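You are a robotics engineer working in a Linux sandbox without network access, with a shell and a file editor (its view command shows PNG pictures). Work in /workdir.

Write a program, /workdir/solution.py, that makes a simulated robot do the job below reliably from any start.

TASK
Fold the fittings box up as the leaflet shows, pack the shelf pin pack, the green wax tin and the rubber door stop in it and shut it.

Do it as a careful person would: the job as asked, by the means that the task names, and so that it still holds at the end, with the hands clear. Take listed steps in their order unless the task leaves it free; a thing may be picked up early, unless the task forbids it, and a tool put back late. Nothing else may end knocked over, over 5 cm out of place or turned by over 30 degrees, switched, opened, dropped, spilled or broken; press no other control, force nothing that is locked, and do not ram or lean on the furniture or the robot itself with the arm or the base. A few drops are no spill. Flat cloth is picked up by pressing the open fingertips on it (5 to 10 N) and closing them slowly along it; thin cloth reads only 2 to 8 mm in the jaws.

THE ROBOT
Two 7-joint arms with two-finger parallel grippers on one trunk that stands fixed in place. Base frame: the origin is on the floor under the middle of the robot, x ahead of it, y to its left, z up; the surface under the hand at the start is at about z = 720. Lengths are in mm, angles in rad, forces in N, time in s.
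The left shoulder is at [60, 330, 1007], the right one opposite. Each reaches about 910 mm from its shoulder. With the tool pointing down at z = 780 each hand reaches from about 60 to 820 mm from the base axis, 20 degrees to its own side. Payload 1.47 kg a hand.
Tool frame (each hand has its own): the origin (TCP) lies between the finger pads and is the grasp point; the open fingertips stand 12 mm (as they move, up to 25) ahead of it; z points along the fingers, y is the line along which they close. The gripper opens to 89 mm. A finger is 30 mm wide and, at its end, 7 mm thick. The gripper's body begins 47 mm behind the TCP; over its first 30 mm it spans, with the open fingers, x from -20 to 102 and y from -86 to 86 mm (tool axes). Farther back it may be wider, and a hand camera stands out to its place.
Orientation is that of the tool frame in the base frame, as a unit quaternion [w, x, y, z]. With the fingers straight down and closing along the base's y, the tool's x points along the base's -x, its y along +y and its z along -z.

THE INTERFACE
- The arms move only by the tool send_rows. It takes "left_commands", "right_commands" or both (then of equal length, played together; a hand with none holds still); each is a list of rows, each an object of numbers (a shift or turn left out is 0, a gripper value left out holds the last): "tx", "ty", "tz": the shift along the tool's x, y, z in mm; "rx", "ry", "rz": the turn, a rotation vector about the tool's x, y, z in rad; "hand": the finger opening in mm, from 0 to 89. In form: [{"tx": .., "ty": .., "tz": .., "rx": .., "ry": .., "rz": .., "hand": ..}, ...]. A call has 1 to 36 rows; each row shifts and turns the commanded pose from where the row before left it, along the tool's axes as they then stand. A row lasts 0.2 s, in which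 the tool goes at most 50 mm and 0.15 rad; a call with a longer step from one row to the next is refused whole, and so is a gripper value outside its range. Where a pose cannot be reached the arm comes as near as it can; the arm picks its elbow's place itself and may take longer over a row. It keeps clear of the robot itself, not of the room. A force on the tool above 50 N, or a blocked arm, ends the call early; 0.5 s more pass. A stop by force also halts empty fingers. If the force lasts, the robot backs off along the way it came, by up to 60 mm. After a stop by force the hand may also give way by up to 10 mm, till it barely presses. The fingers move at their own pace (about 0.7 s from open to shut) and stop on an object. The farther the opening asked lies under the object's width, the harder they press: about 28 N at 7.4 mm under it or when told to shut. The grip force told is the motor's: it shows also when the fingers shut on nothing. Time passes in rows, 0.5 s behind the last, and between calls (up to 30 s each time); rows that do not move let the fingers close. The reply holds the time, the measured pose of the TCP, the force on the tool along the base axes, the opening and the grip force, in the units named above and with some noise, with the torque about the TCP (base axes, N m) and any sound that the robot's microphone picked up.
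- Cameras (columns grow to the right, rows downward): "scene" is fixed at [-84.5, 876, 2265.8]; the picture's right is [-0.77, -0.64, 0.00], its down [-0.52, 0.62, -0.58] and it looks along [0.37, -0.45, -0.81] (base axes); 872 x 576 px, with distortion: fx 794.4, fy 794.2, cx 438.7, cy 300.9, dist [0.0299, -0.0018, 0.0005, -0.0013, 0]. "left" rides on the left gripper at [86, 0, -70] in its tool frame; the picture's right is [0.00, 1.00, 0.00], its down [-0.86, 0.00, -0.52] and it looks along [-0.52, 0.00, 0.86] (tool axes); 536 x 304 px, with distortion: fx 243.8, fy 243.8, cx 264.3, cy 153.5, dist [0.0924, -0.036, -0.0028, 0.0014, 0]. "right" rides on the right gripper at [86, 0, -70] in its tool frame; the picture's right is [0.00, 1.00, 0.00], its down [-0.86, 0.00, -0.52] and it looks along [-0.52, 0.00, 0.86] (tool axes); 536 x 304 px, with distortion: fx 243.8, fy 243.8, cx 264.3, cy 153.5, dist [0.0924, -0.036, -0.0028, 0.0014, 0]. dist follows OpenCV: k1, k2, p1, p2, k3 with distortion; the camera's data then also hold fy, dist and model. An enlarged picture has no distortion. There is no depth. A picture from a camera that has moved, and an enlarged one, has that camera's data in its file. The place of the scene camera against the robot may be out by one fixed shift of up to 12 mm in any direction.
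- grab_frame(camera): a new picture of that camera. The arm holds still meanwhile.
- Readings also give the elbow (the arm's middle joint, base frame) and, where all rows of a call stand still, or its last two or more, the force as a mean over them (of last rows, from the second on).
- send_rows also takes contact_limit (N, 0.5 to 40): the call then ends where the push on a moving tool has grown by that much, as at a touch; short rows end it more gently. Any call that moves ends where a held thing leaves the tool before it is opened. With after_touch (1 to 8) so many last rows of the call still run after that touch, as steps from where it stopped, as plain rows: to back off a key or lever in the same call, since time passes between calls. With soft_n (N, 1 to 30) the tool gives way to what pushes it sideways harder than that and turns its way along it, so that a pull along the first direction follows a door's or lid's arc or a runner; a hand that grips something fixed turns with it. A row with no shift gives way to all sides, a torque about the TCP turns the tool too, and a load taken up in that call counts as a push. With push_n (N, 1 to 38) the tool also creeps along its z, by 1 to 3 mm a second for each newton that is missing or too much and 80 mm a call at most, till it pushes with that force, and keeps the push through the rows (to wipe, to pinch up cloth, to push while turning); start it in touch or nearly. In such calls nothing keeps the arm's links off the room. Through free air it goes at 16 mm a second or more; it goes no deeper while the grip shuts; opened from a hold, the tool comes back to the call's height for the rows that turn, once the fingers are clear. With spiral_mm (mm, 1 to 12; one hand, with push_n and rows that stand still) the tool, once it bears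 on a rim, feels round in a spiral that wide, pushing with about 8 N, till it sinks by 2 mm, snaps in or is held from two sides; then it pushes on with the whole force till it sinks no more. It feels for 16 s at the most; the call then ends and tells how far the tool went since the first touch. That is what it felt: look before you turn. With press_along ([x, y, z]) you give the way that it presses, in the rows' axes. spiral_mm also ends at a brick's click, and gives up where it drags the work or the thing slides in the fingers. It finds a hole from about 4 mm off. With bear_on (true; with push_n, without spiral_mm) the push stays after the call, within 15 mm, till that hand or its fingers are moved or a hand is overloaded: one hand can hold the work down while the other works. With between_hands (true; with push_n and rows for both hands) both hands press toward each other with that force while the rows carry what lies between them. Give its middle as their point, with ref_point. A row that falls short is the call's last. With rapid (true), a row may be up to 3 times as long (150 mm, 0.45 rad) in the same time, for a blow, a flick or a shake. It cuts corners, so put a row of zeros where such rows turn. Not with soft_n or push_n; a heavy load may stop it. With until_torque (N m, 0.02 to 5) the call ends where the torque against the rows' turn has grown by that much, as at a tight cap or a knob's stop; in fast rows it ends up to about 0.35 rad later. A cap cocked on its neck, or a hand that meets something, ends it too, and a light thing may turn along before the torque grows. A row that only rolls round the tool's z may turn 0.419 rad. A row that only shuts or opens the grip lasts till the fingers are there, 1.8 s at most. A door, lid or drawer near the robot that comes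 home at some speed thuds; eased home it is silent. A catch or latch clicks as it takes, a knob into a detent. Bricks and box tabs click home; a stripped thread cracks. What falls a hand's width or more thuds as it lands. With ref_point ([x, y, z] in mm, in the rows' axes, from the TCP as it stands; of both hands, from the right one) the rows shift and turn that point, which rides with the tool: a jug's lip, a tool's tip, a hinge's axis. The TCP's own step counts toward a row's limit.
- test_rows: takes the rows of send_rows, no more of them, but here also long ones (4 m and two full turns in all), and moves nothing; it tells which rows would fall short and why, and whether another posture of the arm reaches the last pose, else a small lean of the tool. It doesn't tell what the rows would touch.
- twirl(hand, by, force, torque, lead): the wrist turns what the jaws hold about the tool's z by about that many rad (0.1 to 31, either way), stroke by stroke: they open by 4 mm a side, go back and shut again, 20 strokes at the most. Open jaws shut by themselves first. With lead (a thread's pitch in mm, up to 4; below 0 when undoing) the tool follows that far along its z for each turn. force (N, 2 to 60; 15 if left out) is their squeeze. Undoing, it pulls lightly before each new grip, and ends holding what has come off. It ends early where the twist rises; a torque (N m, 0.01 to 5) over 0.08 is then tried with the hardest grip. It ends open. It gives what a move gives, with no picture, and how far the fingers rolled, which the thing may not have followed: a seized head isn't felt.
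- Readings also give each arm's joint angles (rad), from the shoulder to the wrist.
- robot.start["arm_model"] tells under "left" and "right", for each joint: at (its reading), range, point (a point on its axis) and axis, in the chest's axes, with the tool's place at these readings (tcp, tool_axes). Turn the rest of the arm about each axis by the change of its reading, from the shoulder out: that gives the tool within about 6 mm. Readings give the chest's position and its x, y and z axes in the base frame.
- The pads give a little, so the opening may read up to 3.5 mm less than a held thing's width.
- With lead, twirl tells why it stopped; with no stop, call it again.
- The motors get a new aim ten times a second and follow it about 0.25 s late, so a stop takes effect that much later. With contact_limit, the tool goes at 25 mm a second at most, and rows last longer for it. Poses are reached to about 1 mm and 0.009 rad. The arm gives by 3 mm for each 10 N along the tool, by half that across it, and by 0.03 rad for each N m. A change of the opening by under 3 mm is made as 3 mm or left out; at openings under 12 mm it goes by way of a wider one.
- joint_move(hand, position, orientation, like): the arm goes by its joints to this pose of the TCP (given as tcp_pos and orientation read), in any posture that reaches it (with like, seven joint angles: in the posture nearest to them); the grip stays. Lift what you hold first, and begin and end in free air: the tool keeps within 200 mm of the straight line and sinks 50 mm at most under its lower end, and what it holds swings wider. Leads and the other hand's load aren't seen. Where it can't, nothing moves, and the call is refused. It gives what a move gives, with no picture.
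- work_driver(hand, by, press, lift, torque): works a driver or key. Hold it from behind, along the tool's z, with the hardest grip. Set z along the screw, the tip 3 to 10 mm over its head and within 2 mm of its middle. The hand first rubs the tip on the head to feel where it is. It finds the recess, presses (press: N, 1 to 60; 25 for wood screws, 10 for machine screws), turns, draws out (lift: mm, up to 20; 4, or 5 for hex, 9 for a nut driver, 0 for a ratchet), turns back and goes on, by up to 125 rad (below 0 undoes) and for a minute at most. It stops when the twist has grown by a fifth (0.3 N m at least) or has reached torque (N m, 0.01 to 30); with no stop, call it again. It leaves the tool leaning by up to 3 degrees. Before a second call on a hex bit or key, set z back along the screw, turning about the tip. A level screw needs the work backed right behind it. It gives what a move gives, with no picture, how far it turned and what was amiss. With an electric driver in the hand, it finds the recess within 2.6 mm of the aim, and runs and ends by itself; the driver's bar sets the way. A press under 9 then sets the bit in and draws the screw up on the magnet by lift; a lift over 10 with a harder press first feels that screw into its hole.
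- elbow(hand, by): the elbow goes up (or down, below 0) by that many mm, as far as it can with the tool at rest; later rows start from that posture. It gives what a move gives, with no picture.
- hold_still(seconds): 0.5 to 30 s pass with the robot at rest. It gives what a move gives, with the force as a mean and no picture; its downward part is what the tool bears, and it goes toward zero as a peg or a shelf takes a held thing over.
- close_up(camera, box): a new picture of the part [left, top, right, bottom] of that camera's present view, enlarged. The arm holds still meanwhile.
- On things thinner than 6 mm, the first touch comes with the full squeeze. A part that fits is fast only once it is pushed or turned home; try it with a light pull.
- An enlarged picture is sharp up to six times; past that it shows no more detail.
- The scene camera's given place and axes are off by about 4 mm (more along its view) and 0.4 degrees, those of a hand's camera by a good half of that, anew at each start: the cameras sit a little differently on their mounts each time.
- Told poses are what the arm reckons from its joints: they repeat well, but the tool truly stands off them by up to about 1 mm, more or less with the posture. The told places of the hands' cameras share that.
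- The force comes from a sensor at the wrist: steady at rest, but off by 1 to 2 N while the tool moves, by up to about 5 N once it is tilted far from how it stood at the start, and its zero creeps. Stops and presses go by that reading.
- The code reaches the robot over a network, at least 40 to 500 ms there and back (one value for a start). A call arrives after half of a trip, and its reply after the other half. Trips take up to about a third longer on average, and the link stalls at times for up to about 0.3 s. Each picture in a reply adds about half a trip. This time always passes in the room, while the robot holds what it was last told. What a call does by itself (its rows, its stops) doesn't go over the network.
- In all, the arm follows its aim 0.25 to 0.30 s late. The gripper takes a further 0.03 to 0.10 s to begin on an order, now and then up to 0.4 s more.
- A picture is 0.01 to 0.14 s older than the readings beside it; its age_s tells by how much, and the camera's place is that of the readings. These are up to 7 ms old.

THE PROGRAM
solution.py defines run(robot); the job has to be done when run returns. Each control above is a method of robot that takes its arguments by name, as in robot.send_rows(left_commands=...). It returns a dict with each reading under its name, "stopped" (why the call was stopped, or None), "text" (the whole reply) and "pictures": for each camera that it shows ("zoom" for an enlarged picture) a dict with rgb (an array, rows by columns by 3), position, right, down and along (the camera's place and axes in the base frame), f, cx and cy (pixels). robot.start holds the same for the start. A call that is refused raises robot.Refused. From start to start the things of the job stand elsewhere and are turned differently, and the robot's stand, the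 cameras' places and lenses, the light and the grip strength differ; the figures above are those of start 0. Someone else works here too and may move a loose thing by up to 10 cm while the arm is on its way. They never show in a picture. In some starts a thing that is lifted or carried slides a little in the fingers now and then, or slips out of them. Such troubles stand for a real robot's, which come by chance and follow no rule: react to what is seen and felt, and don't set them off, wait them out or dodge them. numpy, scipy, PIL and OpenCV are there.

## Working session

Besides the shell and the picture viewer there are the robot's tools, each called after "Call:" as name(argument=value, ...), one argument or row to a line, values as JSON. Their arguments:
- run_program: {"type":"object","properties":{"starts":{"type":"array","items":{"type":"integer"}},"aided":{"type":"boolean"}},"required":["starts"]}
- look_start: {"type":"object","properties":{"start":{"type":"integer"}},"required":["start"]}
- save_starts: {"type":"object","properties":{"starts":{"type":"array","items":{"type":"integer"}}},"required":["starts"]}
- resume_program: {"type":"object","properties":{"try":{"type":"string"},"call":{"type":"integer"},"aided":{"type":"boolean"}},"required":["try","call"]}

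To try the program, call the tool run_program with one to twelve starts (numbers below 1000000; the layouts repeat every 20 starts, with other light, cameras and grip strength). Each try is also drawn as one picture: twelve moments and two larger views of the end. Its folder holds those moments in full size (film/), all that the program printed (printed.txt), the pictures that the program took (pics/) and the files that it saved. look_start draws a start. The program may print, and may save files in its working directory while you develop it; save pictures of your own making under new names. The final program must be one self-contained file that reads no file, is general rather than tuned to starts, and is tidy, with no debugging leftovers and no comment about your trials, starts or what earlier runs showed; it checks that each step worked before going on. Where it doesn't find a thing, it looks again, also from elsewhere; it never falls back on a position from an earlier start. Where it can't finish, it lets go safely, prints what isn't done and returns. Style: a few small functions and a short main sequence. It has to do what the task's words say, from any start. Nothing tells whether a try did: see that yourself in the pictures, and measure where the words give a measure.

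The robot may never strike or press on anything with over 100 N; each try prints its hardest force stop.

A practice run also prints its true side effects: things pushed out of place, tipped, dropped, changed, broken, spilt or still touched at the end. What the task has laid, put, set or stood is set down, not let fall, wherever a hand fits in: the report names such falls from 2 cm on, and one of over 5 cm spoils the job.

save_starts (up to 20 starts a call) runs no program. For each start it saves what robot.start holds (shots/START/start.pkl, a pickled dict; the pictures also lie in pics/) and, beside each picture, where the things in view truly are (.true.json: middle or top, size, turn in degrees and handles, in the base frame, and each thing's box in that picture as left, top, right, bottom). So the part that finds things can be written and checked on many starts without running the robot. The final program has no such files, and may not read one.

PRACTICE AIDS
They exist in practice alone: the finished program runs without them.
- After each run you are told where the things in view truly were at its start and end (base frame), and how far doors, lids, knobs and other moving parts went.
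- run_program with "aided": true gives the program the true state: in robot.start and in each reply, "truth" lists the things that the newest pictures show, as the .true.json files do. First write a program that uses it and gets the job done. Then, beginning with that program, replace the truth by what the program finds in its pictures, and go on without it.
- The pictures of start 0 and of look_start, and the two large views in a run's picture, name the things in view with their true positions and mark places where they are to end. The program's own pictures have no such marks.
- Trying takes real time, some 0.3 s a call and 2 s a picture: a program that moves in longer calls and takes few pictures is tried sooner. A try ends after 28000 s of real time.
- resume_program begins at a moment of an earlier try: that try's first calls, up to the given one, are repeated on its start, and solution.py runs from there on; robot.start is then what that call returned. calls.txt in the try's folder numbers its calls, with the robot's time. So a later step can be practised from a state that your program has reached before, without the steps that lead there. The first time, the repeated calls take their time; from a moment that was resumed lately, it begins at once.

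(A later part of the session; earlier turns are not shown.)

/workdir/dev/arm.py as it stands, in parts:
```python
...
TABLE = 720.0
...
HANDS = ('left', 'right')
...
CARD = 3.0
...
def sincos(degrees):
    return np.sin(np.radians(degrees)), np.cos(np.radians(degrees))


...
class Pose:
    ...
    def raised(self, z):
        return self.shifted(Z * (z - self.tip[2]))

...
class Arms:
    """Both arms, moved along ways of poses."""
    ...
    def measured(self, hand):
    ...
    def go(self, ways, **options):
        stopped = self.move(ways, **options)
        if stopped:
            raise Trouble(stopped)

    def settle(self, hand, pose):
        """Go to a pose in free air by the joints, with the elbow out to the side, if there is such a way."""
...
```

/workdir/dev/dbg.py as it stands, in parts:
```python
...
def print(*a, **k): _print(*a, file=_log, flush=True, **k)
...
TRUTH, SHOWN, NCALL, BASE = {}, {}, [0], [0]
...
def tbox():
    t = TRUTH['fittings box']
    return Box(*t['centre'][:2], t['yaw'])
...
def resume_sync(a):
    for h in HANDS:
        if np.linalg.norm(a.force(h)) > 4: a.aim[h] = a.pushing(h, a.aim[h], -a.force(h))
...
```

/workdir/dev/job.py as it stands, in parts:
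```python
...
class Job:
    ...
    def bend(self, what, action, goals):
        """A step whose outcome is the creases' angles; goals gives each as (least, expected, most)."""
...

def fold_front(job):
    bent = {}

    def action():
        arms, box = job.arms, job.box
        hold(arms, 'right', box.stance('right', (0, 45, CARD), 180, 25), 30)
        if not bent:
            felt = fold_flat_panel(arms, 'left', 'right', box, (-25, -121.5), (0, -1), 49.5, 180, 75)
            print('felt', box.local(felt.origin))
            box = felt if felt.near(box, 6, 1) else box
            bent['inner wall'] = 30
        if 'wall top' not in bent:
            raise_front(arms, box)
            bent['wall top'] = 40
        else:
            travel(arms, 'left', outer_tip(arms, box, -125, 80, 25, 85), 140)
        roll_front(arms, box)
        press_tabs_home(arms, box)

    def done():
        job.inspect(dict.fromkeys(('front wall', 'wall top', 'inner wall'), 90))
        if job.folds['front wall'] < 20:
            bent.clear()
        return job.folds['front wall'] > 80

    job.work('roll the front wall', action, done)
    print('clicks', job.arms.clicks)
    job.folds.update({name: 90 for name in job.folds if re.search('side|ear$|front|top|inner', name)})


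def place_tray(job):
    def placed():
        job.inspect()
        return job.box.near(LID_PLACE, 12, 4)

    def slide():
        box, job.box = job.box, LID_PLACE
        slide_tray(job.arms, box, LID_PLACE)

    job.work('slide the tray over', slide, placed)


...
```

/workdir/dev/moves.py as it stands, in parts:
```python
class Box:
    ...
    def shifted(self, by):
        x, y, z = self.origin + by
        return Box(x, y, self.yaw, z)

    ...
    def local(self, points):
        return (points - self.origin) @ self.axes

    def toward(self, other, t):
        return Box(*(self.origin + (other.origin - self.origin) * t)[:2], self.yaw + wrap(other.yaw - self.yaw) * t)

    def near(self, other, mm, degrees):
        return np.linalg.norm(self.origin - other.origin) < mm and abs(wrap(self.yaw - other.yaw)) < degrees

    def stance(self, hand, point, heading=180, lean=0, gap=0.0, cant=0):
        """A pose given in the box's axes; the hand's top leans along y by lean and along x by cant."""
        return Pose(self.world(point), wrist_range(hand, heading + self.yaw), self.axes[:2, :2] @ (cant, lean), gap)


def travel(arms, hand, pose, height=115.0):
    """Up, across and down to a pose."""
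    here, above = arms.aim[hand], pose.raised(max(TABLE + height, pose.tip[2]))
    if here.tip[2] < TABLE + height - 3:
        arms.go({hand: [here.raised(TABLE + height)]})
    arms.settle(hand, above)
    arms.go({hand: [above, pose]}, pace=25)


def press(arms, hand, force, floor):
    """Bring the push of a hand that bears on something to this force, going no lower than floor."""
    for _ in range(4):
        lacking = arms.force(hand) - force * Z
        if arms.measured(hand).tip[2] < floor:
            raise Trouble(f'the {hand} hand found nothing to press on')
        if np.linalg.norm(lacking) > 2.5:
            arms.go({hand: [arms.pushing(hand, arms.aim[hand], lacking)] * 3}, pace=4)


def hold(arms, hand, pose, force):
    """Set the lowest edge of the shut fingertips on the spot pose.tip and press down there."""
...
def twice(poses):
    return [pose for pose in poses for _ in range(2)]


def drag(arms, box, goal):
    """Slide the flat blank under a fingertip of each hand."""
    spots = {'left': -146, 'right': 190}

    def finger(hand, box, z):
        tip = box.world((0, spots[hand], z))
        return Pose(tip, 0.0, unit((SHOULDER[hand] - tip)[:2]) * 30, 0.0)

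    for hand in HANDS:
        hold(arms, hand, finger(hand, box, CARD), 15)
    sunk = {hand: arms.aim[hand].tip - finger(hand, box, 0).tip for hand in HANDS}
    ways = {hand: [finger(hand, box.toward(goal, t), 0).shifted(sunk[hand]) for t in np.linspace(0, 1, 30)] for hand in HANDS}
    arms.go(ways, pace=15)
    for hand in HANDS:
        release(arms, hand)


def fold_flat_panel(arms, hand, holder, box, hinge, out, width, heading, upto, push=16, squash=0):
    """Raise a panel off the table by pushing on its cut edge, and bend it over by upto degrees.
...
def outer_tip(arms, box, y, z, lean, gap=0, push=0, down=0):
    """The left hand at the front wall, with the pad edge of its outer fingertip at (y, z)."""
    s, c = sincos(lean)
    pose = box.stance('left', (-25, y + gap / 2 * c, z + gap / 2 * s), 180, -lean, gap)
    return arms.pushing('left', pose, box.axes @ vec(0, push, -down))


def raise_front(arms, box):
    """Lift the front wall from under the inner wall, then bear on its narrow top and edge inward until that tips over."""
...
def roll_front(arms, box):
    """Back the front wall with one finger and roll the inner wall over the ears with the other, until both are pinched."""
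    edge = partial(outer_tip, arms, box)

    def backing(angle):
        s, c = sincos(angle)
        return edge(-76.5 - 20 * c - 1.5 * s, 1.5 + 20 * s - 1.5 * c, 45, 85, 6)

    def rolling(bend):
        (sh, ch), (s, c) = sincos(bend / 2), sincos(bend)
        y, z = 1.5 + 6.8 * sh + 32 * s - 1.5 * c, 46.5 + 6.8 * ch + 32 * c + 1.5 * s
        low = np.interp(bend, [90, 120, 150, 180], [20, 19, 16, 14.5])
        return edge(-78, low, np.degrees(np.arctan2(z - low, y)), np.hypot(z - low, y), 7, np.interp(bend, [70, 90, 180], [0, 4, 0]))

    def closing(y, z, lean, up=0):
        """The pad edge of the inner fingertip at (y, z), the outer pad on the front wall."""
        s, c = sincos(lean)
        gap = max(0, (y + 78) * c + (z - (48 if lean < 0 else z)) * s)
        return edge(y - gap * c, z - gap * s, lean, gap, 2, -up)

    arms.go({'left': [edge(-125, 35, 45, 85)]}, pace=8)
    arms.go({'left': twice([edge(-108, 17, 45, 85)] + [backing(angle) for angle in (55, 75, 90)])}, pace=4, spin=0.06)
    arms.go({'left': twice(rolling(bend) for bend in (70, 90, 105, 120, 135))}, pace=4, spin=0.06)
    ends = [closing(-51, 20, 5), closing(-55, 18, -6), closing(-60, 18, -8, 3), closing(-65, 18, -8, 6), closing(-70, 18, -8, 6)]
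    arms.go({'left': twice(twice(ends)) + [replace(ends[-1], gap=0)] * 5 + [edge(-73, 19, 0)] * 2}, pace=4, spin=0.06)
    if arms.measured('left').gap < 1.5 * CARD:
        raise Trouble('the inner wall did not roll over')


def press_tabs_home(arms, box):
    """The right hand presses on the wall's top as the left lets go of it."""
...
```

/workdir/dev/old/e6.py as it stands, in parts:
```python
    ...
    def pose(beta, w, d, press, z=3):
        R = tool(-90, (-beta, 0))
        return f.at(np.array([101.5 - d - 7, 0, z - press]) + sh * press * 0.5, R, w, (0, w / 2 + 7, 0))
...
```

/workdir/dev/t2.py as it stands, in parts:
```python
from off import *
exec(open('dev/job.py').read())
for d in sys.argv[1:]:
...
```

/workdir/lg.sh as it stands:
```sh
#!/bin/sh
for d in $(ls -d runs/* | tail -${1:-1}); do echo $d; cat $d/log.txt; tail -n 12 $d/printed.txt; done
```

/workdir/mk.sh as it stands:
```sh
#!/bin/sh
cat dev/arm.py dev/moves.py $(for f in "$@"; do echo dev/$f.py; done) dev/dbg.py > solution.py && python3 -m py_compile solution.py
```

View /workdir/runs/068_start8/film.png

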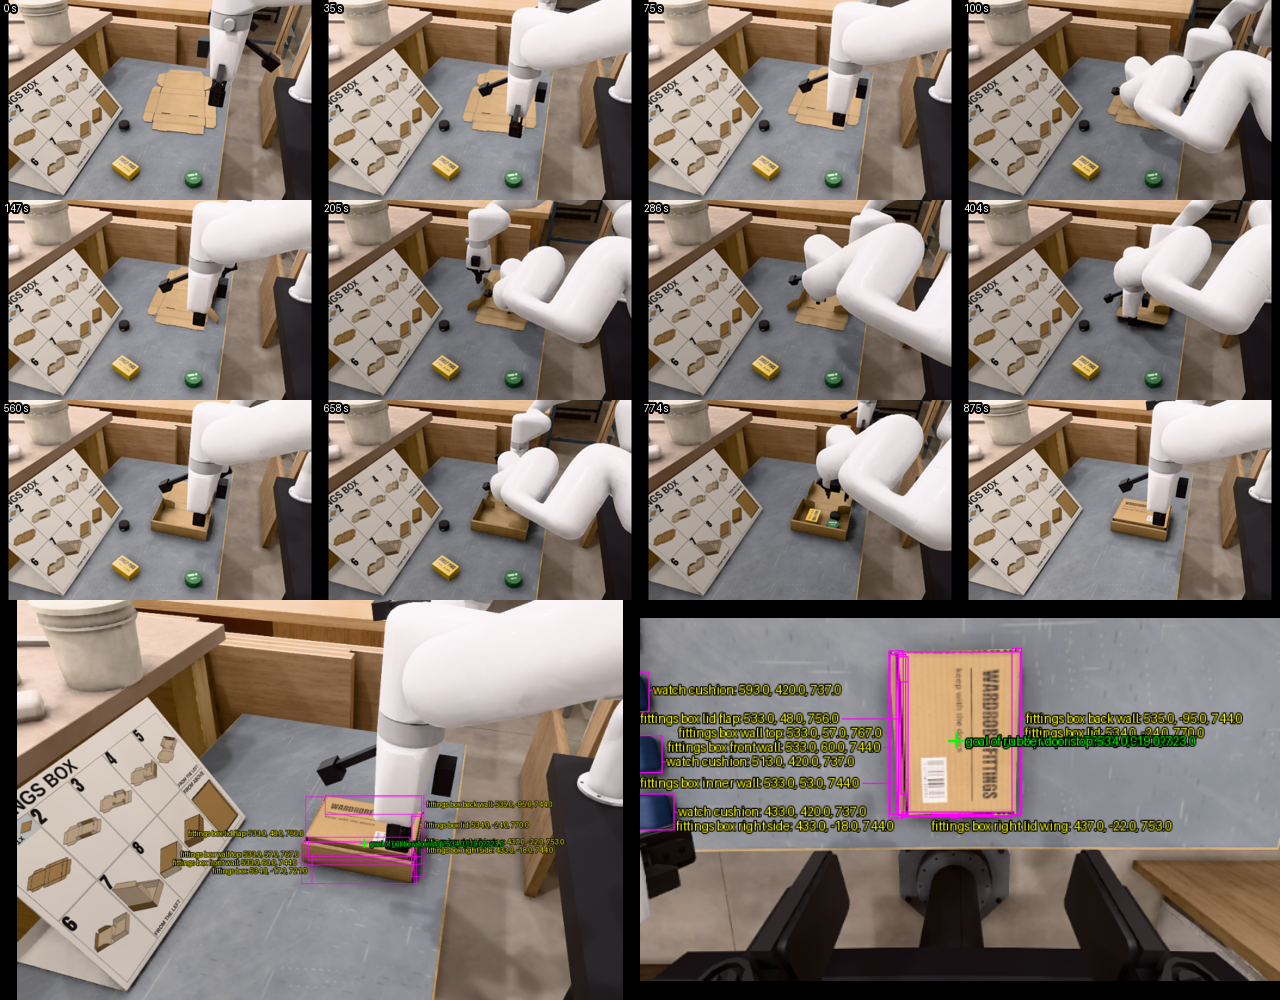

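```bash
cd /workdir && grep -v "travel:\|stand_by" runs/068_start2/log.txt | sed -n '/^\[22[2-9]\]/,/^\[26[0-9]\]/p' | cut -c1-200; echo; grep -v "travel:\|stand_by" runs/068_start7/log.txt | sed -n '/^\[23[0-9]\]/,/^\[25[0-9]\]/p' | cut -c1-200
```

```text
[222] look:716<fold_ears:935 grab_frame  
   fit 0.84 err [0.6 0. ] -0.6 far_side:92/91 far_front_ear:90/90 far_back_ear:89/88
[227] hold:280<action:943 R(0,45,11.6) F(0,-0,0)   
[228] hold:281<action:943 R(0,45,4.3) F(1,1,10)   
[229] press:273<hold:282 R(0,45,3.8) F(-0,1,26)   
[230] press:273<hold:282 R(0,45,3.6) F(0,1,30)   
[233] fold_flat_panel:336<action:945 L(-27,-183,5.9) F(-0,1,0) R(0,45,3.6) F(0,1,30)   
[234] fold_flat_panel:338<action:945 L(-27,-183,0.1) F(1,-0,5) R(0,45,3.6) F(0,1,30)   
[235] fold_flat_panel:343<action:945 L(-27,-180,-0.1) F(1,-9,5) R(0,45,3.6) F(0,1,30)   
[236] fold_flat_panel:344<action:945 L(-23,-177,-0.1) F(1,-13,3) R(-1,45,3.6) F(-0,8,31)   
[237] fold_flat_panel:350<action:945 L(-23,-176,0.0) F(1,-15,4) R(-1,45,3.6) F(-0,8,31)   
[238] fold_flat_panel:353<action:945 L(-23,-165,31.0) F(1,-14,6) R(0,45,3.6) F(0,8,31)  inner_wall=15 wall_top=27 
[239] fold_flat_panel:354<action:945 L(-24,-141,46.8) F(5,-8,14) R(0,45,3.4) F(1,2,30)  wall_top=61 
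[240] fold_flat_panel:362<action:945 L(-23,-188,15.8) F(0,-0,0) R(0,45,3.4) F(2,2,31)  inner_wall=1 wall_top=29 
felt [0.  0.4 0.1]
[241] raise_front:427<action:950 L(-23,-184,6.7) F(0,-1,-0) R(-0,45,3.4) F(2,2,31)   
[242] raise_front:428<action:950 L(-23,-80,59.5) F(1,-3,1) R(-0,45,3.4) F(1,2,31)  front_wall=80 inner_wall=4 wall_top=40 
[243] raise_front:429<action:950 L(-24,-74,61.1) F(0,-2,3) R(-0,45,3.4) F(1,2,31)  front_wall=87 wall_top=42 
[244] raise_front:430<action:950 L(-24,-74,49.5) F(0,-1,26) R(-0,45,3.5) F(1,2,30)  front_wall=91 inner_wall=2 wall_top=65 
[245] raise_front:432<action:950 L(-24,-73,48.8) F(-1,1,25) R(-0,45,3.4) F(1,2,30)  wall_top=75 
[246] raise_front:434<action:950 L(-24,-87,99.1) F(1,-1,-0) w85.1 R(-0,45,3.4) F(1,2,31)  front_wall=51 inner_wall=1 wall_top=38 
[247] roll_front:459<action:954 L(-24,-95,66.2) F(1,-1,-1) w85.1 R(-0,45,3.4) F(1,2,31)   
[248] roll_front:460<action:954 L(-25,-56,50.8) F(3,-16,0) w88.3 R(0,45,3.6) F(-0,4,30)  front_wall=59 inner_wall=0 wall_top=33 box=(545,-175,721,184,0) 
[249] roll_front:461<action:954 L(-23,-65,35.0) F(0,-4,-1) w52.0 R(-0,44,4.6) F(1,2,4)  front_wall=69 wall_top=20 box=(546,-178,722,183,0) STOP stopped in row 12 (left hand): the held thing left the t
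[250] roll_front:461<action:954 L(-22,-65,34.9) F(-1,-4,-3) w52.0 R(-0,44,3.4) F(2,6,35)   
[251] roll_front:461<action:954 L(-21,-62,35.6) F(-2,-5,-2) w52.5 R(-0,44,3.4) F(2,6,35)  front_wall=76 
[252] roll_front:461<action:954 L(-21,-68,24.5) F(1,-2,1) w32.8 R(-0,41,4.9) F(1,2,4)  front_wall=75 inner_wall=1 wall_top=28 box=(546,-181,721,183,0) STOP stopped in row 11 (left hand): the held thin
[253] roll_front:461<action:954 R(-1,41,3.4) F(0,6,35)  front_wall=74 wall_top=30 
[254] roll_front:461<action:954 L(-21,-68,23.4) F(-1,-2,3) w32.8 R(-1,41,3.4) F(-0,6,35)  front_wall=72 inner_wall=2 wall_top=33 
[255] roll_front:463<action:954 L(-22,-80,25.7) F(3,-4,12) w6.7 R(-1,41,3.4) F(-1,6,35)  front_wall=83 inner_wall=5 wall_top=15 
[256] release:287<press_tabs_home:470 L(-23,-80,25.9) F(3,-2,11) w6.4 R(2,39,113.8) F(-0,-0,-0)   
Trying to roll the front wall: stopped in row 3 (right hand): the force on the tool passed its limit at 58 N (the readings are from after the stop); the commanded pose is now the measured one
[259] let_go:730<fold_front:963 L(-19,-95,25.3) F(0,-0,0) w20.8  front_wall=56 wall_top=29 box=(554,-192,722,183,0) 
[260] release:287<let_go:731 L(-21,-98,149.8) F(0,-0,0) w20.8  front_wall=51 wall_top=28 box=(553,-196,722,184,0) 

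[230] fold_flat_panel:338<action:945 L(-25,-185,0.0) F(3,-2,6) R(-0,43,3.7) F(0,0,30)   
[231] fold_flat_panel:343<action:945 L(-25,-181,0.1) F(1,-7,5) R(-0,43,3.7) F(0,0,30)   
[232] fold_flat_panel:344<action:945 L(-24,-177,0.1) F(1,-11,3) R(-0,43,3.6) F(2,8,32)   
[233] fold_flat_panel:350<action:945 L(-25,-177,0.1) F(3,-15,5) R(-0,43,3.6) F(2,8,31)   
[234] fold_flat_panel:353<action:945 L(-24,-165,29.7) F(1,-14,5) R(0,43,3.6) F(2,8,32)  inner_wall=15 wall_top=24 
[235] fold_flat_panel:354<action:945 L(-26,-143,44.0) F(3,-8,13) R(0,43,3.5) F(1,2,30)  inner_wall=49 wall_top=27 box=(538,-184,721,183,0) 
[236] fold_flat_panel:362<action:945 L(-24,-189,14.1) F(0,0,-0) R(0,43,3.5) F(1,2,31)  inner_wall=22 wall_top=11 
felt [0.  1.7 0. ]
[237] raise_front:427<action:950 L(-24,-185,5.5) F(-1,-0,0) R(0,43,3.5) F(1,2,30)   
[238] raise_front:428<action:950 L(-23,-81,57.4) F(1,-3,2) R(0,43,3.5) F(1,2,30)  front_wall=83 inner_wall=27 wall_top=17 
[239] raise_front:429<action:950 L(-24,-75,60.1) F(-0,-1,3) R(0,43,3.5) F(1,2,31)  front_wall=90 inner_wall=28 
[240] raise_front:430<action:950 L(-25,-74,48.7) F(-1,-0,26) R(0,43,3.5) F(0,2,30)  front_wall=85 inner_wall=25 wall_top=82 
[241] raise_front:432<action:950 L(-24,-76,47.6) F(-1,-1,27) R(0,43,3.5) F(0,2,30)  front_wall=83 inner_wall=22 Lfront_ear=89 wall_top=90 
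[242] raise_front:434<action:950 L(-24,-88,96.7) F(-1,-0,0) w85.2 R(0,43,3.5) F(1,2,31)  front_wall=51 wall_top=48 
[243] roll_front:459<action:954 L(-24,-96,63.0) F(-1,-0,1) w85.2 R(0,43,3.5) F(1,2,30)   
[244] roll_front:460<action:954 L(-24,-49,50.1) F(-0,-5,-0) w86.4 R(0,42,3.5) F(1,2,31)  front_wall=82 
[245] roll_front:461<action:954 L(-24,-61,23.8) F(0,-4,4) w34.0 R(0,43,3.5) F(1,2,31)  front_wall=90 inner_wall=37 Lfront_ear=90 wall_top=90 
[246] roll_front:463<action:954 L(-24,-71,22.2) F(5,-2,8) w13.9 R(0,43,3.5) F(0,1,30)  front_wall=89 inner_wall=95 wall_top=75 
[247] release:287<press_tabs_home:470 L(-24,-72,22.2) F(2,-1,7) w12.8 R(2,43,115.2) F(0,-0,-0)  inner_wall=100 wall_top=72 box=(540,-183,721,183,0) 
[250] hold:280<press_tabs_home:471 L(-24,-73,22.2) F(1,-1,7) w9.2 R(73,-75,60.2) F(1,-0,-0)   
```

```bash
cd /workdir && grep -v "travel:\|stand_by" runs/068_start2/log.txt | sed -n '/^\[2[0-9]\]/,/^\[9[4-9]\]/p' | cut -c1-170
```

```text
[23] hold:280<drag:309 L(-2,-144,17.4) F(1,-0,-0)   
[24] hold:281<drag:309 L(-0,-144,8.4) F(1,0,12)   
[25] press:273<hold:282 L(-0,-144,8.3) F(-0,-2,15)   
[28] hold:280<drag:309 L(-0,-144,8.3) F(-0,-2,15) R(1,192,16.5) F(0,-0,0)   
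[29] hold:281<drag:309 L(-0,-144,8.3) F(-0,-1,14) R(-0,191,10.4) F(1,-0,13)   
[30] drag:312<place_blank:907 L(-22,-150,8.6) F(8,-3,17) R(42,179,10.2) F(-7,1,14)  box=(545,-178,722,193,0) 
[31] release:287<drag:314 L(-23,-150,114.8) F(-0,-0,0) R(42,179,10.1) F(-5,1,15)   
[32] release:287<drag:314 R(41,179,114.3) F(-0,-0,-0)   
[37] look:716<placed:901 grab_frame  
   fit 0.90 err [ 1.  -1.4] 0.3 
[42] hold:280<drag:309 L(-0,-144,17.1) F(-0,-0,0)   
[43] hold:281<drag:309 L(0,-144,8.8) F(0,-1,12)   
[44] press:273<hold:282 L(0,-145,8.7) F(0,-1,14)   
[47] hold:280<drag:309 L(0,-145,8.7) F(0,-1,15) R(-1,192,16.8) F(0,-0,-0)   
[48] hold:281<drag:309 L(0,-145,8.7) F(0,-0,14) R(-2,192,9.9) F(1,0,14)   
[49] drag:312<place_blank:907 L(-7,-148,8.7) F(8,-0,17) R(22,184,10.6) F(-6,2,12)  box=(544,-176,722,187,0) 
[50] release:287<drag:314 L(-8,-149,114.6) F(0,0,0) R(23,184,10.4) F(-5,2,13)   
[51] release:287<drag:314 R(19,186,114.4) F(0,-0,-0)   
[56] look:716<placed:901 grab_frame  
   fit 0.87 err [ 1.6 -1.4] 0.4 
[61] hold:280<drag:309 L(-0,-145,17.0) F(-0,-0,0)   
[62] hold:281<drag:309 L(-0,-145,8.8) F(-0,0,12)   
[63] press:273<hold:282 L(-0,-145,8.6) F(1,-1,16)   
[66] hold:280<drag:309 L(-0,-145,8.6) F(1,-1,15) R(-2,192,16.7) F(-0,-0,0)   
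[67] hold:281<drag:309 L(-0,-145,8.7) F(0,-1,15) R(-3,192,10.1) F(0,0,14)   
[68] drag:312<place_blank:907 L(-3,-145,8.6) F(8,2,17) R(15,187,10.4) F(-7,2,13)  box=(543,-174,722,185,0) 
[69] release:287<drag:314 L(-4,-145,114.4) F(0,-0,-0) R(15,187,10.3) F(-5,2,14)   
[70] release:287<drag:314 R(15,187,114.7) F(-0,0,0)  box=(541,-174,722,185,0) 
[75] look:716<placed:901 grab_frame  
   fit 0.85 err [ 1.6 -1.6] -0.3 
[80] hold:280<drag:309 L(-2,-144,17.3) F(0,-0,0)   
[81] hold:281<drag:309 L(-2,-144,9.0) F(-1,-1,12)   
[82] press:273<hold:282 L(-2,-144,8.9) F(1,-1,15)   
[85] hold:280<drag:309 L(-2,-144,8.9) F(1,-1,16) R(-0,192,16.7) F(-0,0,0)   
[86] hold:281<drag:309 L(-2,-144,9.0) F(0,-0,15) R(-1,192,10.2) F(0,-0,13)   
[87] drag:312<place_blank:907 L(-2,-144,8.6) F(9,1,18) R(9,189,10.3) F(-5,2,11)   
[88] release:287<drag:314 L(-1,-144,113.7) F(0,0,0) R(9,188,10.2) F(-4,2,12)   
[89] release:287<drag:314 R(7,189,115.2) F(-0,-0,-0)   
[94] look:716<placed:901 grab_frame  
```

```bash
cd /workdir && python3 - <<'EOF'
m=open('dev/moves.py').read()
m=m.replace('''    """Slide the flat blank under a fingertip of each hand."""''','''    """Slide the flat blank under a fingertip of each hand; it turns more readily while it also slides to and fro."""''')
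m=m.replace('''    ways = {hand: [finger(hand, box.toward(goal, t), 0).shifted(sunk[hand]) for t in np.linspace(0, 1, 30)] for hand in HANDS}
    arms.go(ways, pace=15)
''','''    places = [box.toward(goal, t).shifted(-Y * 30 * np.sin(3 * np.pi * t) ** 2) for t in np.linspace(0, 1, 60)]
    arms.go({hand: [finger(hand, place, 0).shifted(sunk[hand]) for place in places] for hand in HANDS}, pace=15)
''')
old=m[m.index("def travel"):m.index("def press(")]
new='''def travel(arms, hand, pose, height=115.0):
    """Up, across, and gently down to a pose."""
    here, above = arms.aim[hand], pose.raised(max(TABLE + height, pose.tip[2]))
    if here.tip[2] < TABLE + height - 3:
        arms.go({hand: [here.raised(TABLE + height)]})
    arms.settle(hand, above)
    arms.go({hand: [above]}, pace=25)
    if pose.tip[2] < above.tip[2]:
        arms.go({hand: [pose]}, pace=5, contact_limit=12)


'''
m=m.replace(old,new)
m=m.replace('''    def backing(angle):
        s, c = sincos(angle)
        return edge(-76.5 - 20 * c - 1.5 * s, 1.5 + 20 * s - 1.5 * c, 45, 85, 6)
''','''    def backing(angle, radius):
        s, c = sincos(angle)
        return edge(-76.5 - radius * c - 1.5 * s, 1.5 + radius * s - 1.5 * c, 45, 85, 6)
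''')
m=m.replace('''    arms.go({'left': [edge(-125, 35, 45, 85)]}, pace=8)
    arms.go({'left': twice([edge(-108, 17, 45, 85)] + [backing(angle) for angle in (55, 75, 90)])}, pace=4, spin=0.06)
''','''    arms.go({'left': [edge(-130, 40, 45, 85), edge(-115, 27, 45, 85)]}, pace=8)
    arms.go({'left': twice(backing(*step) for step in ((55, 35), (75, 30), (90, 20)))}, pace=4, spin=0.06)
''')
m=m.replace("if arms.measured('left').gap < 1.5 * CARD:","if arms.measured('left').gap < 2.6 * CARD:")
open('dev/moves.py','w').write(m)

j=open('dev/job.py').read()
old=j[j.index("def fold_front"):j.index("def place_tray")]
new='''def fold_front(job):
    def action(arms, box):
        hold(arms, 'right', box.stance('right', (0, 45, CARD), 180, 25), 30)
        if job.folds['front wall'] < 30:
            felt = fold_flat_panel(arms, 'left', 'right', box, (-25, -121.5), (0, -1), 49.5, 180, 75)
            print('felt', box.local(felt.origin))
            box = felt if felt.near(box, 6, 1) else box
            raise_front(arms, box)
        else:
            travel(arms, 'left', outer_tip(arms, box, -125, 80, 25, 85), 140)
        roll_front(arms, box)
        press_tabs_home(arms, box)

    job.folds.update({'wall top': 90, 'inner wall': 90})
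    job.bend('roll the front wall', action, {'front wall': (80, 90, 105)})
    print('clicks', job.arms.clicks)
    job.folds.update({name: 90 for name in job.folds if re.search('side|ear$|front', name)})


'''
j=j.replace(old,new)
open('dev/job.py','w').write(j)
EOF
cat > dev/e.py <<'EOF'


def run(robot):
    arms = Arms(robot); resume_sync(arms); BASE[0] = 246
    arms.aim['right'] = replace(arms.aim['right'], gap=0)
    box = tbox()
    roll_front(arms, box)
    press_tabs_home(arms, box)
EOF
./mk.sh e
```

```text
(no output)
```

Call:
resume_program(
  try="068_start2",
  call=246,
  aided=true,
)

```text
start 2: the program ran to its end; ended at 605 s after 16 calls; force stops 0; side effects: fb box front is still touched; fb box roll is still touched; fb box inner is still touched; picture: runs/069_start2/film.png
truly, at the start (base frame, mm): fittings box middle [546.0, -156.0, 722.0], turned -138.0 degrees; shelf pin pack middle [526.0, 167.0, 733.0], turned -94.0 degrees; fittings box inside top [547.0, -157.0, 723.0], turned -138.0 degrees; green wax tin middle [596.0, 117.0, 732.0], turned 168.0 degrees; rubber door stop middle [706.0, 105.0, 735.0], turned 51.0 degrees; fittings box right side middle [454.0, -239.0, 722.0], turned to -0.0 degrees (shut 90.0, open 0.0); fittings box right back ear middle [520.0, -312.0, 722.0], turned to 0.0 degrees (shut 90.0, open 0.0); fittings box right front ear middle [386.0, -163.0, 722.0], turned to -0.0 degrees (shut 90.0, open 0.0); fittings box back wall middle [612.0, -230.0, 722.0], turned to -0.1 degrees (shut 90.0, open 0.0); watch cushion middle [433.0, 320.0, 737.0], turned -90.0 degrees; fittings box front wall middle [480.0, -82.0, 722.0], turned to -0.0 degrees (shut 90.0, open 0.0); fittings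 box wall top middle [463.0, -63.0, 722.0], turned to 0.0 degrees (shut 90.0, open 0.0); watch cushion middle [513.0, 320.0, 737.0], turned -90.0 degrees; fittings box right lid wing middle [592.0, -378.0, 721.0], turned to 0.0 degrees (shut 90.0, open 0.0); fittings box inner wall middle [446.0, -44.0, 722.0], turned to 0.0 degrees (shut 90.0, open 0.0); fittings box lid middle [675.0, -300.0, 721.0], turned to 0.1 degrees (shut 90.0, open 0.0)
truly, at the end (base frame, mm): fittings box middle [584.0, -177.0, 798.0], turned -174.0 degrees; shelf pin pack middle [526.0, 167.0, 733.0], turned -94.0 degrees; fittings box inside top [583.0, -178.0, 799.0], turned -174.0 degrees; green wax tin middle [596.0, 117.0, 732.0], turned 168.0 degrees; rubber door stop middle [706.0, 105.0, 735.0], turned 51.0 degrees; fittings box inner wall middle [549.0, -103.0, 831.0], turned to 89.8 degrees (shut 90.0, open 0.0); fittings box wall top middle [549.0, -80.0, 828.0], turned to 30.7 degrees (shut 90.0, open 0.0); fittings box front wall middle [565.0, -90.0, 811.0], turned to 62.2 degrees (shut 90.0, open 0.0); fittings box left front ear middle [620.0, -98.0, 859.0], turned to 88.9 degrees (shut 90.0, open 0.0); fittings box right front ear middle [507.0, -108.0, 766.0], turned to 87.2 degrees (shut 90.0, open 0.0); fittings box left side middle [647.0, -169.0, 880.0], turned to 91.1 degrees (shut 90.0, open 0.0); fittings box right side middle [491.0, -185.0, 750.0], turned to 88.4 degrees (shut 90.0, open 0.0); fittings box left back ear middle [633.0, -245.0, 866.0], turned to 88.2 degrees (shut 90.0, open 0.0); fittings box right back ear middle [515.0, -256.0, 769.0], turned to 89.0 degrees (shut 90.0, open 0.0); fittings box back wall middle [590.0, -276.0, 802.0], turned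 to 1.3 degrees (shut 90.0, open 0.0); fittings box lid middle [595.0, -369.0, 807.0], turned to 0.6 degrees (shut 90.0, open 0.0)
truly, parts that move: fittings box right side turns from 90 (shut) to 0 (open) degrees: -0 at the start, -0 to 161 on the way, 88.4 at the end; fittings box right back ear turns from 90 (shut) to 0 (open) degrees: 0 at the start, -78.9 to 168.8 on the way, 89 at the end; fittings box right front ear turns from 90 (shut) to 0 (open) degrees: -0 at the start, -78.9 to 168.8 on the way, 87.2 at the end; fittings box back wall turns from 90 (shut) to 0 (open) degrees: -0.1 at the start, -0.8 to 1.4 on the way, 1.3 at the end; fittings box front wall turns from 90 (shut) to 0 (open) degrees: -0 at the start, -0.2 to 90.6 on the way, 62.2 at the end; fittings box wall top turns from 90 (shut) to 0 (open) degrees: 0 at the start, -0.2 to 89 on the way, 30.7 at the end; fittings box right lid wing turns from 90 (shut) to 0 (open) degrees: 0 at the start, 0 to 0.1 on the way, 0.1 at the end; fittings box inner wall turns from 90 (shut) to 0 (open) degrees: 0 at the start, 0 to 93.7 on the way, 89.8 at the end
```

```bash
cd /workdir && ./lg.sh | grep -v "travel:\|stand_by" | cut -c1-170
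```

```text
runs/069_start2
[247] roll_front:461 L(-25,-85,56.6) F(1,-1,-1) w85.1 R(-0,45,3.6) F(1,2,31)  front_wall=51 inner_wall=1 Lback_ear=88 Lfront_ear=90 Lside=91 Rback_ear=89 Rfront_ear=90 Rs
[248] roll_front:462 L(-25,-47,53.4) F(1,-5,2) w86.4 R(-0,45,3.6) F(1,2,31)  front_wall=90 
[249] roll_front:463 L(-24,-61,27.1) F(0,-3,6) w50.9 R(0,45,3.6) F(0,3,31)  front_wall=71 inner_wall=10 wall_top=89 
[250] roll_front:465 L(-23,-70,19.1) F(5,4,1) w44.5 R(-0,45,3.8) F(-1,-0,30)  front_wall=72 inner_wall=91 Lfront_ear=89 Rfront_ear=89 wall_top=33 
[251] release:289<press_tabs_home:472 R(2,48,114.3) F(0,-0,0)  inner_wall=92 wall_top=32 box=(546,-170,722,184,0) 
[255] hold:282<press_tabs_home:473 R(75,-70,59.7) F(0,-1,1)  inner_wall=94 
[256] hold:283<press_tabs_home:473 R(74,-70,51.4) F(2,1,12)   
[257] press:275<hold:284 R(74,-70,51.1) F(2,1,28)   
[258] press:275<hold:284 R(74,-70,51.0) F(0,-0,29)  inner_wall=92 
[259] press_tabs_home:475 L(-24,-69,19.0) F(-1,-0,0) w44.5 R(74,-70,51.0) F(1,0,29)  wall_top=32 
[260] press:275<press_tabs_home:476 R(74,-70,50.8) F(1,1,36)  back_wall=-1 inner_wall=91 wall_top=34 
[261] press_tabs_home:477 L(16,-75,120.0) F(-0,1,2) w45.1  back_wall=1 front_wall=64 inner_wall=90 Rfront_ear=86 Rside=85 wall_top=25 box=(591,-175,805,186,41) 
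[262] release:289<press_tabs_home:478 R(119,-78,114.5) F(-0,-0,-0)  front_wall=62 Rfront_ear=87 Rside=88 wall_top=31 box=(584,-177,798,186,40) 
```

```bash
cd /workdir && cat > dev/e.py <<'EOF'


def run(robot):
    arms = Arms(robot); resume_sync(arms); BASE[0] = 246
    arms.aim['right'] = replace(arms.aim['right'], gap=0)
    box = tbox()
    edge = partial(outer_tip, arms, box)

    def backing(angle, radius):
        s, c = sincos(angle)
        return edge(-76.5 - radius * c - 1.5 * s, 1.5 + radius * s - 1.5 * c, 45, 85, 6)

    def rolling(bend):
        (sh, ch), (s, c) = sincos(bend / 2), sincos(bend)
        y, z = 1.5 + 6.8 * sh + 32 * s - 1.5 * c, 46.5 + 6.8 * ch + 32 * c + 1.5 * s
        low = np.interp(bend, [90, 120, 150, 180], [20, 19, 16, 14.5])
        print('aim', bend, y - 78, z, np.degrees(np.arctan2(z - low, y)), np.hypot(z - low, y))
        return edge(-78, low, np.degrees(np.arctan2(z - low, y)), np.hypot(z - low, y), 7, np.interp(bend, [70, 90, 180], [0, 4, 0]))

    arms.go({'left': [edge(-130, 40, 45, 85), edge(-115, 27, 45, 85)]}, pace=8)
    arms.go({'left': twice(backing(*step) for step in ((55, 35), (75, 30), (90, 20)))}, pace=4, spin=0.06)
    for bend in (70, 90, 105, 120, 135):
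        arms.go({'left': twice([rolling(bend)])}, pace=4, spin=0.06)
EOF
./mk.sh e
```

```text
(no output)
```

Call:
resume_program(
  try="068_start2",
  call=246,
  aided=true,
)

```text
start 2: the program ran to its end; ended at 577 s after 7 calls; force stops 0; side effects: fb box is still touched; fb box front is still touched; fb box inner is still touched; picture: runs/070_start2/film.png
truly, at the start (base frame, mm): fittings box middle [546.0, -156.0, 722.0], turned -138.0 degrees; shelf pin pack middle [526.0, 167.0, 733.0], turned -94.0 degrees; fittings box inside top [547.0, -157.0, 723.0], turned -138.0 degrees; green wax tin middle [596.0, 117.0, 732.0], turned 168.0 degrees; rubber door stop middle [706.0, 105.0, 735.0], turned 51.0 degrees; fittings box right side middle [454.0, -239.0, 722.0], turned to -0.0 degrees (shut 90.0, open 0.0); fittings box right back ear middle [520.0, -312.0, 722.0], turned to 0.0 degrees (shut 90.0, open 0.0); fittings box right front ear middle [386.0, -163.0, 722.0], turned to -0.0 degrees (shut 90.0, open 0.0); fittings box back wall middle [612.0, -230.0, 722.0], turned to -0.1 degrees (shut 90.0, open 0.0); watch cushion middle [433.0, 320.0, 737.0], turned -90.0 degrees; fittings box front wall middle [480.0, -82.0, 722.0], turned to -0.0 degrees (shut 90.0, open 0.0); fittings box wall top middle [463.0, -63.0, 722.0], turned to 0.0 degrees (shut 90.0, open 0.0); watch cushion middle [513.0, 320.0, 737.0], turned -90.0 degrees; fittings box right lid wing middle [592.0, -378.0, 721.0], turned to 0.0 degrees (shut 90.0, open 0.0); fittings box inner wall middle [446.0, -44.0, 722.0], turned to 0.0 degrees (shut 90.0, open 0.0); fittings box lid middle [675.0, -300.0, 721.0], turned to 0.1 degrees (shut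 90.0, open 0.0)
truly, at the end (base frame, mm): fittings box middle [544.0, -175.0, 721.0], turned -176.0 degrees; shelf pin pack middle [526.0, 167.0, 733.0], turned -94.0 degrees; fittings box inside top [545.0, -177.0, 723.0], turned -176.0 degrees; rubber door stop middle [706.0, 105.0, 735.0], turned 51.0 degrees; fittings box inner wall middle [540.0, -112.0, 770.0], turned to 10.3 degrees (shut 90.0, open 0.0); fittings box wall top middle [539.0, -87.0, 765.0], turned to 90.2 degrees (shut 90.0, open 0.0); fittings box front wall middle [539.0, -91.0, 743.0], turned to 70.0 degrees (shut 90.0, open 0.0); fittings box back wall middle [551.0, -275.0, 721.0], turned to 0.0 degrees (shut 90.0, open 0.0); fittings box left front ear middle [612.0, -97.0, 744.0], turned to 89.7 degrees (shut 90.0, open 0.0); fittings box right back ear middle [474.0, -254.0, 743.0], turned to 89.2 degrees (shut 90.0, open 0.0); fittings box left back ear middle [625.0, -244.0, 743.0], turned to 88.4 degrees (shut 90.0, open 0.0); fittings box right front ear middle [467.0, -107.0, 743.0], turned to 90.1 degrees (shut 90.0, open 0.0); fittings box left side middle [645.0, -169.0, 744.0], turned to 91.0 degrees (shut 90.0, open 0.0); fittings box right side middle [444.0, -182.0, 744.0], turned to 91.2 degrees (shut 90.0, open 0.0); fittings box lid middle [557.0, -368.0, 721.0], turned to -0.0 degrees (shut 90.0, open 0.0); fittings box right lid wing middle [444.0, -379.0, 722.0], turned to 0.1 degrees (shut 90.0, open 0.0)
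truly, parts that move: fittings box right side turns from 90 (shut) to 0 (open) degrees: -0 at the start, -0 to 91.2 on the way, 91.2 at the end; fittings box right back ear turns from 90 (shut) to 0 (open) degrees: 0 at the start, 0 to 89.2 on the way, 89.2 at the end; fittings box right front ear turns from 90 (shut) to 0 (open) degrees: -0 at the start, -0 to 90.1 on the way, 90.1 at the end; fittings box back wall turns from 90 (shut) to 0 (open) degrees: -0.1 at the start, -0.1 to 0 on the way, 0 at the end; fittings box front wall turns from 90 (shut) to 0 (open) degrees: -0 at the start, -0 to 89 on the way, 70 at the end; fittings box wall top turns from 90 (shut) to 0 (open) degrees: 0 at the start, 0 to 90.2 on the way, 90.2 at the end; fittings box right lid wing turns from 90 (shut) to 0 (open) degrees: 0 at the start, 0 to 0.1 on the way, 0.1 at the end; fittings box inner wall turns from 90 (shut) to 0 (open) degrees: 0 at the start, 0 to 10.4 on the way, 10.3 at the end
```

```bash
cd /workdir && ./lg.sh | grep -v "travel:\|stand_by" | cut -c1-170
```

```text
runs/070_start2
[247]  L(-25,-85,56.5) F(1,-1,-1) w85.1 R(-0,45,3.6) F(1,2,32)  front_wall=51 inner_wall=1 Lback_ear=88 Lfront_ear=90 Lside=91 Rback_ear=89 Rfront_ear=90 Rside=91 wall_to
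[248]  L(-26,-47,53.0) F(1,-5,2) w86.4 R(-0,45,3.6) F(1,2,31)  front_wall=89 
aim 70 -43.04254658265232 64.42441741876542 51.80088884666191 56.529217334248855
[249]  L(-26,-65,44.9) F(5,-15,6) w64.0 R(-0,45,3.6) F(1,2,31)  front_wall=67 inner_wall=6 wall_top=60 
aim 90 -39.69167388793148 52.80832611206852 40.577677635094716 50.43722942216819
[250]  L(-27,-65,37.5) F(4,-16,8) w58.4 R(-1,45,3.6) F(0,3,31)  front_wall=62 inner_wall=10 wall_top=76 
aim 105 -39.80734227711563 43.806257013412235 32.47315530985231 45.271108158951115
[251]  L(-27,-65,31.9) F(2,-16,6) w54.1 R(-1,45,3.6) F(0,3,31)  front_wall=59 inner_wall=10 wall_top=88 
aim 120 -42.14821433316378 35.199038105676664 24.3150469309928 39.34157306272752
[252]  L(-26,-62,30.1) F(-1,-6,5) w53.6 R(0,45,3.6) F(1,4,31)  front_wall=65 wall_top=89 
aim 135 -46.52954200917391 27.535490513892917 17.686757624918975 33.031814906341204
[253]  L(-27,-60,28.0) F(-3,-0,4) w53.6 R(-1,45,3.6) F(0,3,31)  front_wall=70 wall_top=90 
```

```bash
cd /workdir && cat > dev/e.py <<'EOF'


def run(robot):
    arms = Arms(robot); resume_sync(arms); BASE[0] = 245
    arms.aim['right'] = replace(arms.aim['right'], gap=0); arms.aim['left'] = replace(arms.aim['left'], gap=0)
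    box = tbox()
    edge = partial(outer_tip, arms, box)
    for y, z, down in ((-68, 48, 20), (-60, 47, 15), (-52, 42, 14), (-50, 34, 12), (-50, 26, 10)):
        arms.go({'left': twice([edge(y, z, 0, 0, 3, down)])}, pace=3)
    for p in [edge(-52, 42, 0), edge(-72, 56, 0), edge(-90, 80, 0), edge(-125, 80, 25, 85)]:
        arms.go({'left': [p]}, pace=8)
    roll_front(arms, box)
    press_tabs_home(arms, box)
EOF
./mk.sh e
```

```text
(no output)
```

Call:
resume_program(
  try="068_start2",
  call=245,
  aided=true,
)

```text
start 2: the program ran to its end; ended at 622 s after 29 calls; force stops 0; side effects: none; picture: runs/071_start2/film.png
truly, at the start (base frame, mm): fittings box middle [546.0, -156.0, 722.0], turned -138.0 degrees; shelf pin pack middle [526.0, 167.0, 733.0], turned -94.0 degrees; fittings box inside top [547.0, -157.0, 723.0], turned -138.0 degrees; green wax tin middle [596.0, 117.0, 732.0], turned 168.0 degrees; rubber door stop middle [706.0, 105.0, 735.0], turned 51.0 degrees; fittings box right side middle [454.0, -239.0, 722.0], turned to -0.0 degrees (shut 90.0, open 0.0); fittings box right back ear middle [520.0, -312.0, 722.0], turned to 0.0 degrees (shut 90.0, open 0.0); fittings box right front ear middle [386.0, -163.0, 722.0], turned to -0.0 degrees (shut 90.0, open 0.0); fittings box back wall middle [612.0, -230.0, 722.0], turned to -0.1 degrees (shut 90.0, open 0.0); watch cushion middle [433.0, 320.0, 737.0], turned -90.0 degrees; fittings box front wall middle [480.0, -82.0, 722.0], turned to -0.0 degrees (shut 90.0, open 0.0); fittings box wall top middle [463.0, -63.0, 722.0], turned to 0.0 degrees (shut 90.0, open 0.0); watch cushion middle [513.0, 320.0, 737.0], turned -90.0 degrees; fittings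 box right lid wing middle [592.0, -378.0, 721.0], turned to 0.0 degrees (shut 90.0, open 0.0); fittings box inner wall middle [446.0, -44.0, 722.0], turned to 0.0 degrees (shut 90.0, open 0.0); fittings box lid middle [675.0, -300.0, 721.0], turned to 0.1 degrees (shut 90.0, open 0.0)
truly, at the end (base frame, mm): fittings box middle [541.0, -179.0, 722.0], turned -176.0 degrees; shelf pin pack middle [526.0, 167.0, 733.0], turned -94.0 degrees; fittings box inside top [541.0, -181.0, 723.0], turned -176.0 degrees; green wax tin middle [596.0, 117.0, 732.0], turned 168.0 degrees; rubber door stop middle [706.0, 105.0, 735.0], turned 51.0 degrees; fittings box inner wall middle [534.0, -98.0, 769.0], turned to 69.6 degrees (shut 90.0, open 0.0); fittings box wall top middle [533.0, -76.0, 761.0], turned to 45.3 degrees (shut 90.0, open 0.0); fittings box right front ear middle [463.0, -112.0, 743.0], turned to 89.8 degrees (shut 90.0, open 0.0); fittings box front wall middle [534.0, -89.0, 740.0], turned to 52.9 degrees (shut 90.0, open 0.0); fittings box left front ear middle [607.0, -100.0, 743.0], turned to 89.6 degrees (shut 90.0, open 0.0); fittings box right side middle [440.0, -187.0, 744.0], turned to 91.8 degrees (shut 90.0, open 0.0); fittings box left side middle [641.0, -171.0, 744.0], turned to 91.8 degrees (shut 90.0, open 0.0); fittings box left back ear middle [622.0, -247.0, 743.0], turned to 88.3 degrees (shut 90.0, open 0.0); fittings box right back ear middle [471.0, -258.0, 743.0], turned to 89.1 degrees (shut 90.0, open 0.0); fittings box back wall middle [549.0, -278.0, 722.0], turned to 0.0 degrees (shut 90.0, open 0.0); fittings box lid middle [556.0, -372.0, 722.0], turned to -0.0 degrees (shut 90.0, open 0.0)
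truly, parts that move: fittings box right side turns from 90 (shut) to 0 (open) degrees: -0 at the start, -0 to 161 on the way, 91.8 at the end; fittings box right back ear turns from 90 (shut) to 0 (open) degrees: 0 at the start, -78.9 to 168.8 on the way, 89.1 at the end; fittings box right front ear turns from 90 (shut) to 0 (open) degrees: -0 at the start, -78.9 to 168.8 on the way, 89.8 at the end; fittings box back wall turns from 90 (shut) to 0 (open) degrees: -0.1 at the start, -0.2 to 0.6 on the way, 0 at the end; fittings box front wall turns from 90 (shut) to 0 (open) degrees: -0 at the start, -0.2 to 91.6 on the way, 52.9 at the end; fittings box wall top turns from 90 (shut) to 0 (open) degrees: 0 at the start, -0.2 to 90.4 on the way, 45.3 at the end; fittings box right lid wing turns from 90 (shut) to 0 (open) degrees: 0 at the start, 0 to 0.1 on the way, 0.1 at the end; fittings box inner wall turns from 90 (shut) to 0 (open) degrees: 0 at the start, 0 to 119.4 on the way, 69.6 at the end
```

```bash
cd /workdir && ./lg.sh | grep -v "travel:\|stand_by" | cut -c1-170
```

```text
runs/071_start2
[246]  L(-24,-72,47.4) F(5,-9,23) R(-0,45,3.7) F(1,2,31)  front_wall=91 inner_wall=2 Lback_ear=88 Lfront_ear=110 Lside=90 Rback_ear=89 Rfront_ear=110 Rside=91 wall_top=88
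[247]  L(-26,-64,47.3) F(2,-9,20) R(-0,45,3.7) F(1,2,31)  Lfront_ear=113 Rfront_ear=113 wall_top=90 
[248]  L(-28,-56,46.2) F(2,-10,24) R(-0,45,3.7) F(1,2,31)  inner_wall=4 
[249]  L(-28,-53,45.2) F(3,-11,31) R(-0,45,3.7) F(0,2,30)  inner_wall=6 Lside=92 Rside=92 wall_top=90 
[250]  L(-29,-51,44.8) F(6,-13,40) R(-0,45,3.7) F(0,2,30)   
[251]  L(-29,-52,45.3) F(-3,2,8) R(-0,45,3.6) F(1,2,32)  front_wall=90 inner_wall=7 Lfront_ear=92 Rfront_ear=111 
[252]  L(-25,-73,55.1) F(1,0,3) R(-0,45,3.6) F(2,2,31)  front_wall=67 Lfront_ear=90 Rfront_ear=90 wall_top=85 
[253]  L(-25,-91,77.3) F(1,0,2) R(-0,45,3.6) F(2,2,31)  front_wall=57 inner_wall=2 wall_top=56 
[254]  L(-25,-86,95.2) F(1,0,-1) w85.1 R(-0,45,3.6) F(2,2,32)  front_wall=53 wall_top=52 
[255] roll_front:461 L(-25,-86,54.4) F(1,-0,-1) w85.1 R(-0,45,3.6) F(1,2,31)   
[256] roll_front:462 L(-25,-48,50.3) F(1,-5,1) w86.4 R(-0,45,3.6) F(1,2,31)  front_wall=83 
[257] roll_front:463 L(-24,-63,22.4) F(1,-5,4) w44.0 R(-0,45,3.7) F(-0,2,31)  front_wall=72 inner_wall=69 Rfront_ear=91 wall_top=54 
[258] roll_front:465 L(-28,-75,22.2) F(2,-1,3) w12.0 R(0,45,5.0) F(1,2,5)  front_wall=91 inner_wall=119 Rfront_ear=90 wall_top=60 box=(544,-172,722,184,1) STOP stopped in
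[259] roll_front:465 R(0,45,3.7) F(3,1,35)   
[260] roll_front:465 L(-28,-75,20.7) F(-6,-1,-0) w12.0 R(0,44,3.7) F(3,1,34)   
[261] roll_front:465 L(-28,-74,20.5) F(-3,-3,5) w9.1 R(0,44,3.7) F(3,1,34)   
[262] release:289<press_tabs_home:472 L(-28,-74,20.1) F(1,-0,5) w9.1 R(-3,41,113.4) F(-0,-0,1)  box=(541,-176,722,184,0) 
[266] hold:282<press_tabs_home:473 L(-28,-74,20.1) F(2,0,5) w9.1 R(68,-74,60.0) F(0,-1,1)   
[267] hold:283<press_tabs_home:473 L(-28,-74,20.1) F(1,0,5) w9.1 R(68,-74,51.1) F(0,1,11)  wall_top=61 
[268] press:275<hold:284 L(-28,-74,19.9) F(-0,1,4) w9.1 R(68,-74,50.5) F(3,1,29)  inner_wall=116 wall_top=64 
[269] press:275<hold:284 L(-28,-74,19.7) F(-1,1,3) w9.1 R(68,-74,50.3) F(1,1,29)  inner_wall=114 wall_top=66 
[270] press_tabs_home:475 L(-28,-75,17.2) F(1,2,1) w30.4 R(68,-74,50.2) F(1,0,28)  front_wall=90 inner_wall=93 wall_top=71 
[271] press:275<press_tabs_home:476 R(68,-75,49.8) F(2,-0,35)  inner_wall=90 wall_top=74 
[272] press:275<press_tabs_home:476 R(68,-75,49.6) F(0,-0,36)  front_wall=89 inner_wall=88 wall_top=76 
[273] press_tabs_home:477 L(-27,-74,107.4) F(1,1,0) w30.1 R(68,-75,49.5) F(-0,-1,35)  front_wall=88 inner_wall=71 wall_top=77 
[274] release:289<press_tabs_home:478 R(69,-79,115.6) F(-0,-0,0)  front_wall=53 inner_wall=70 wall_top=45 box=(541,-179,722,184,0) 
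```

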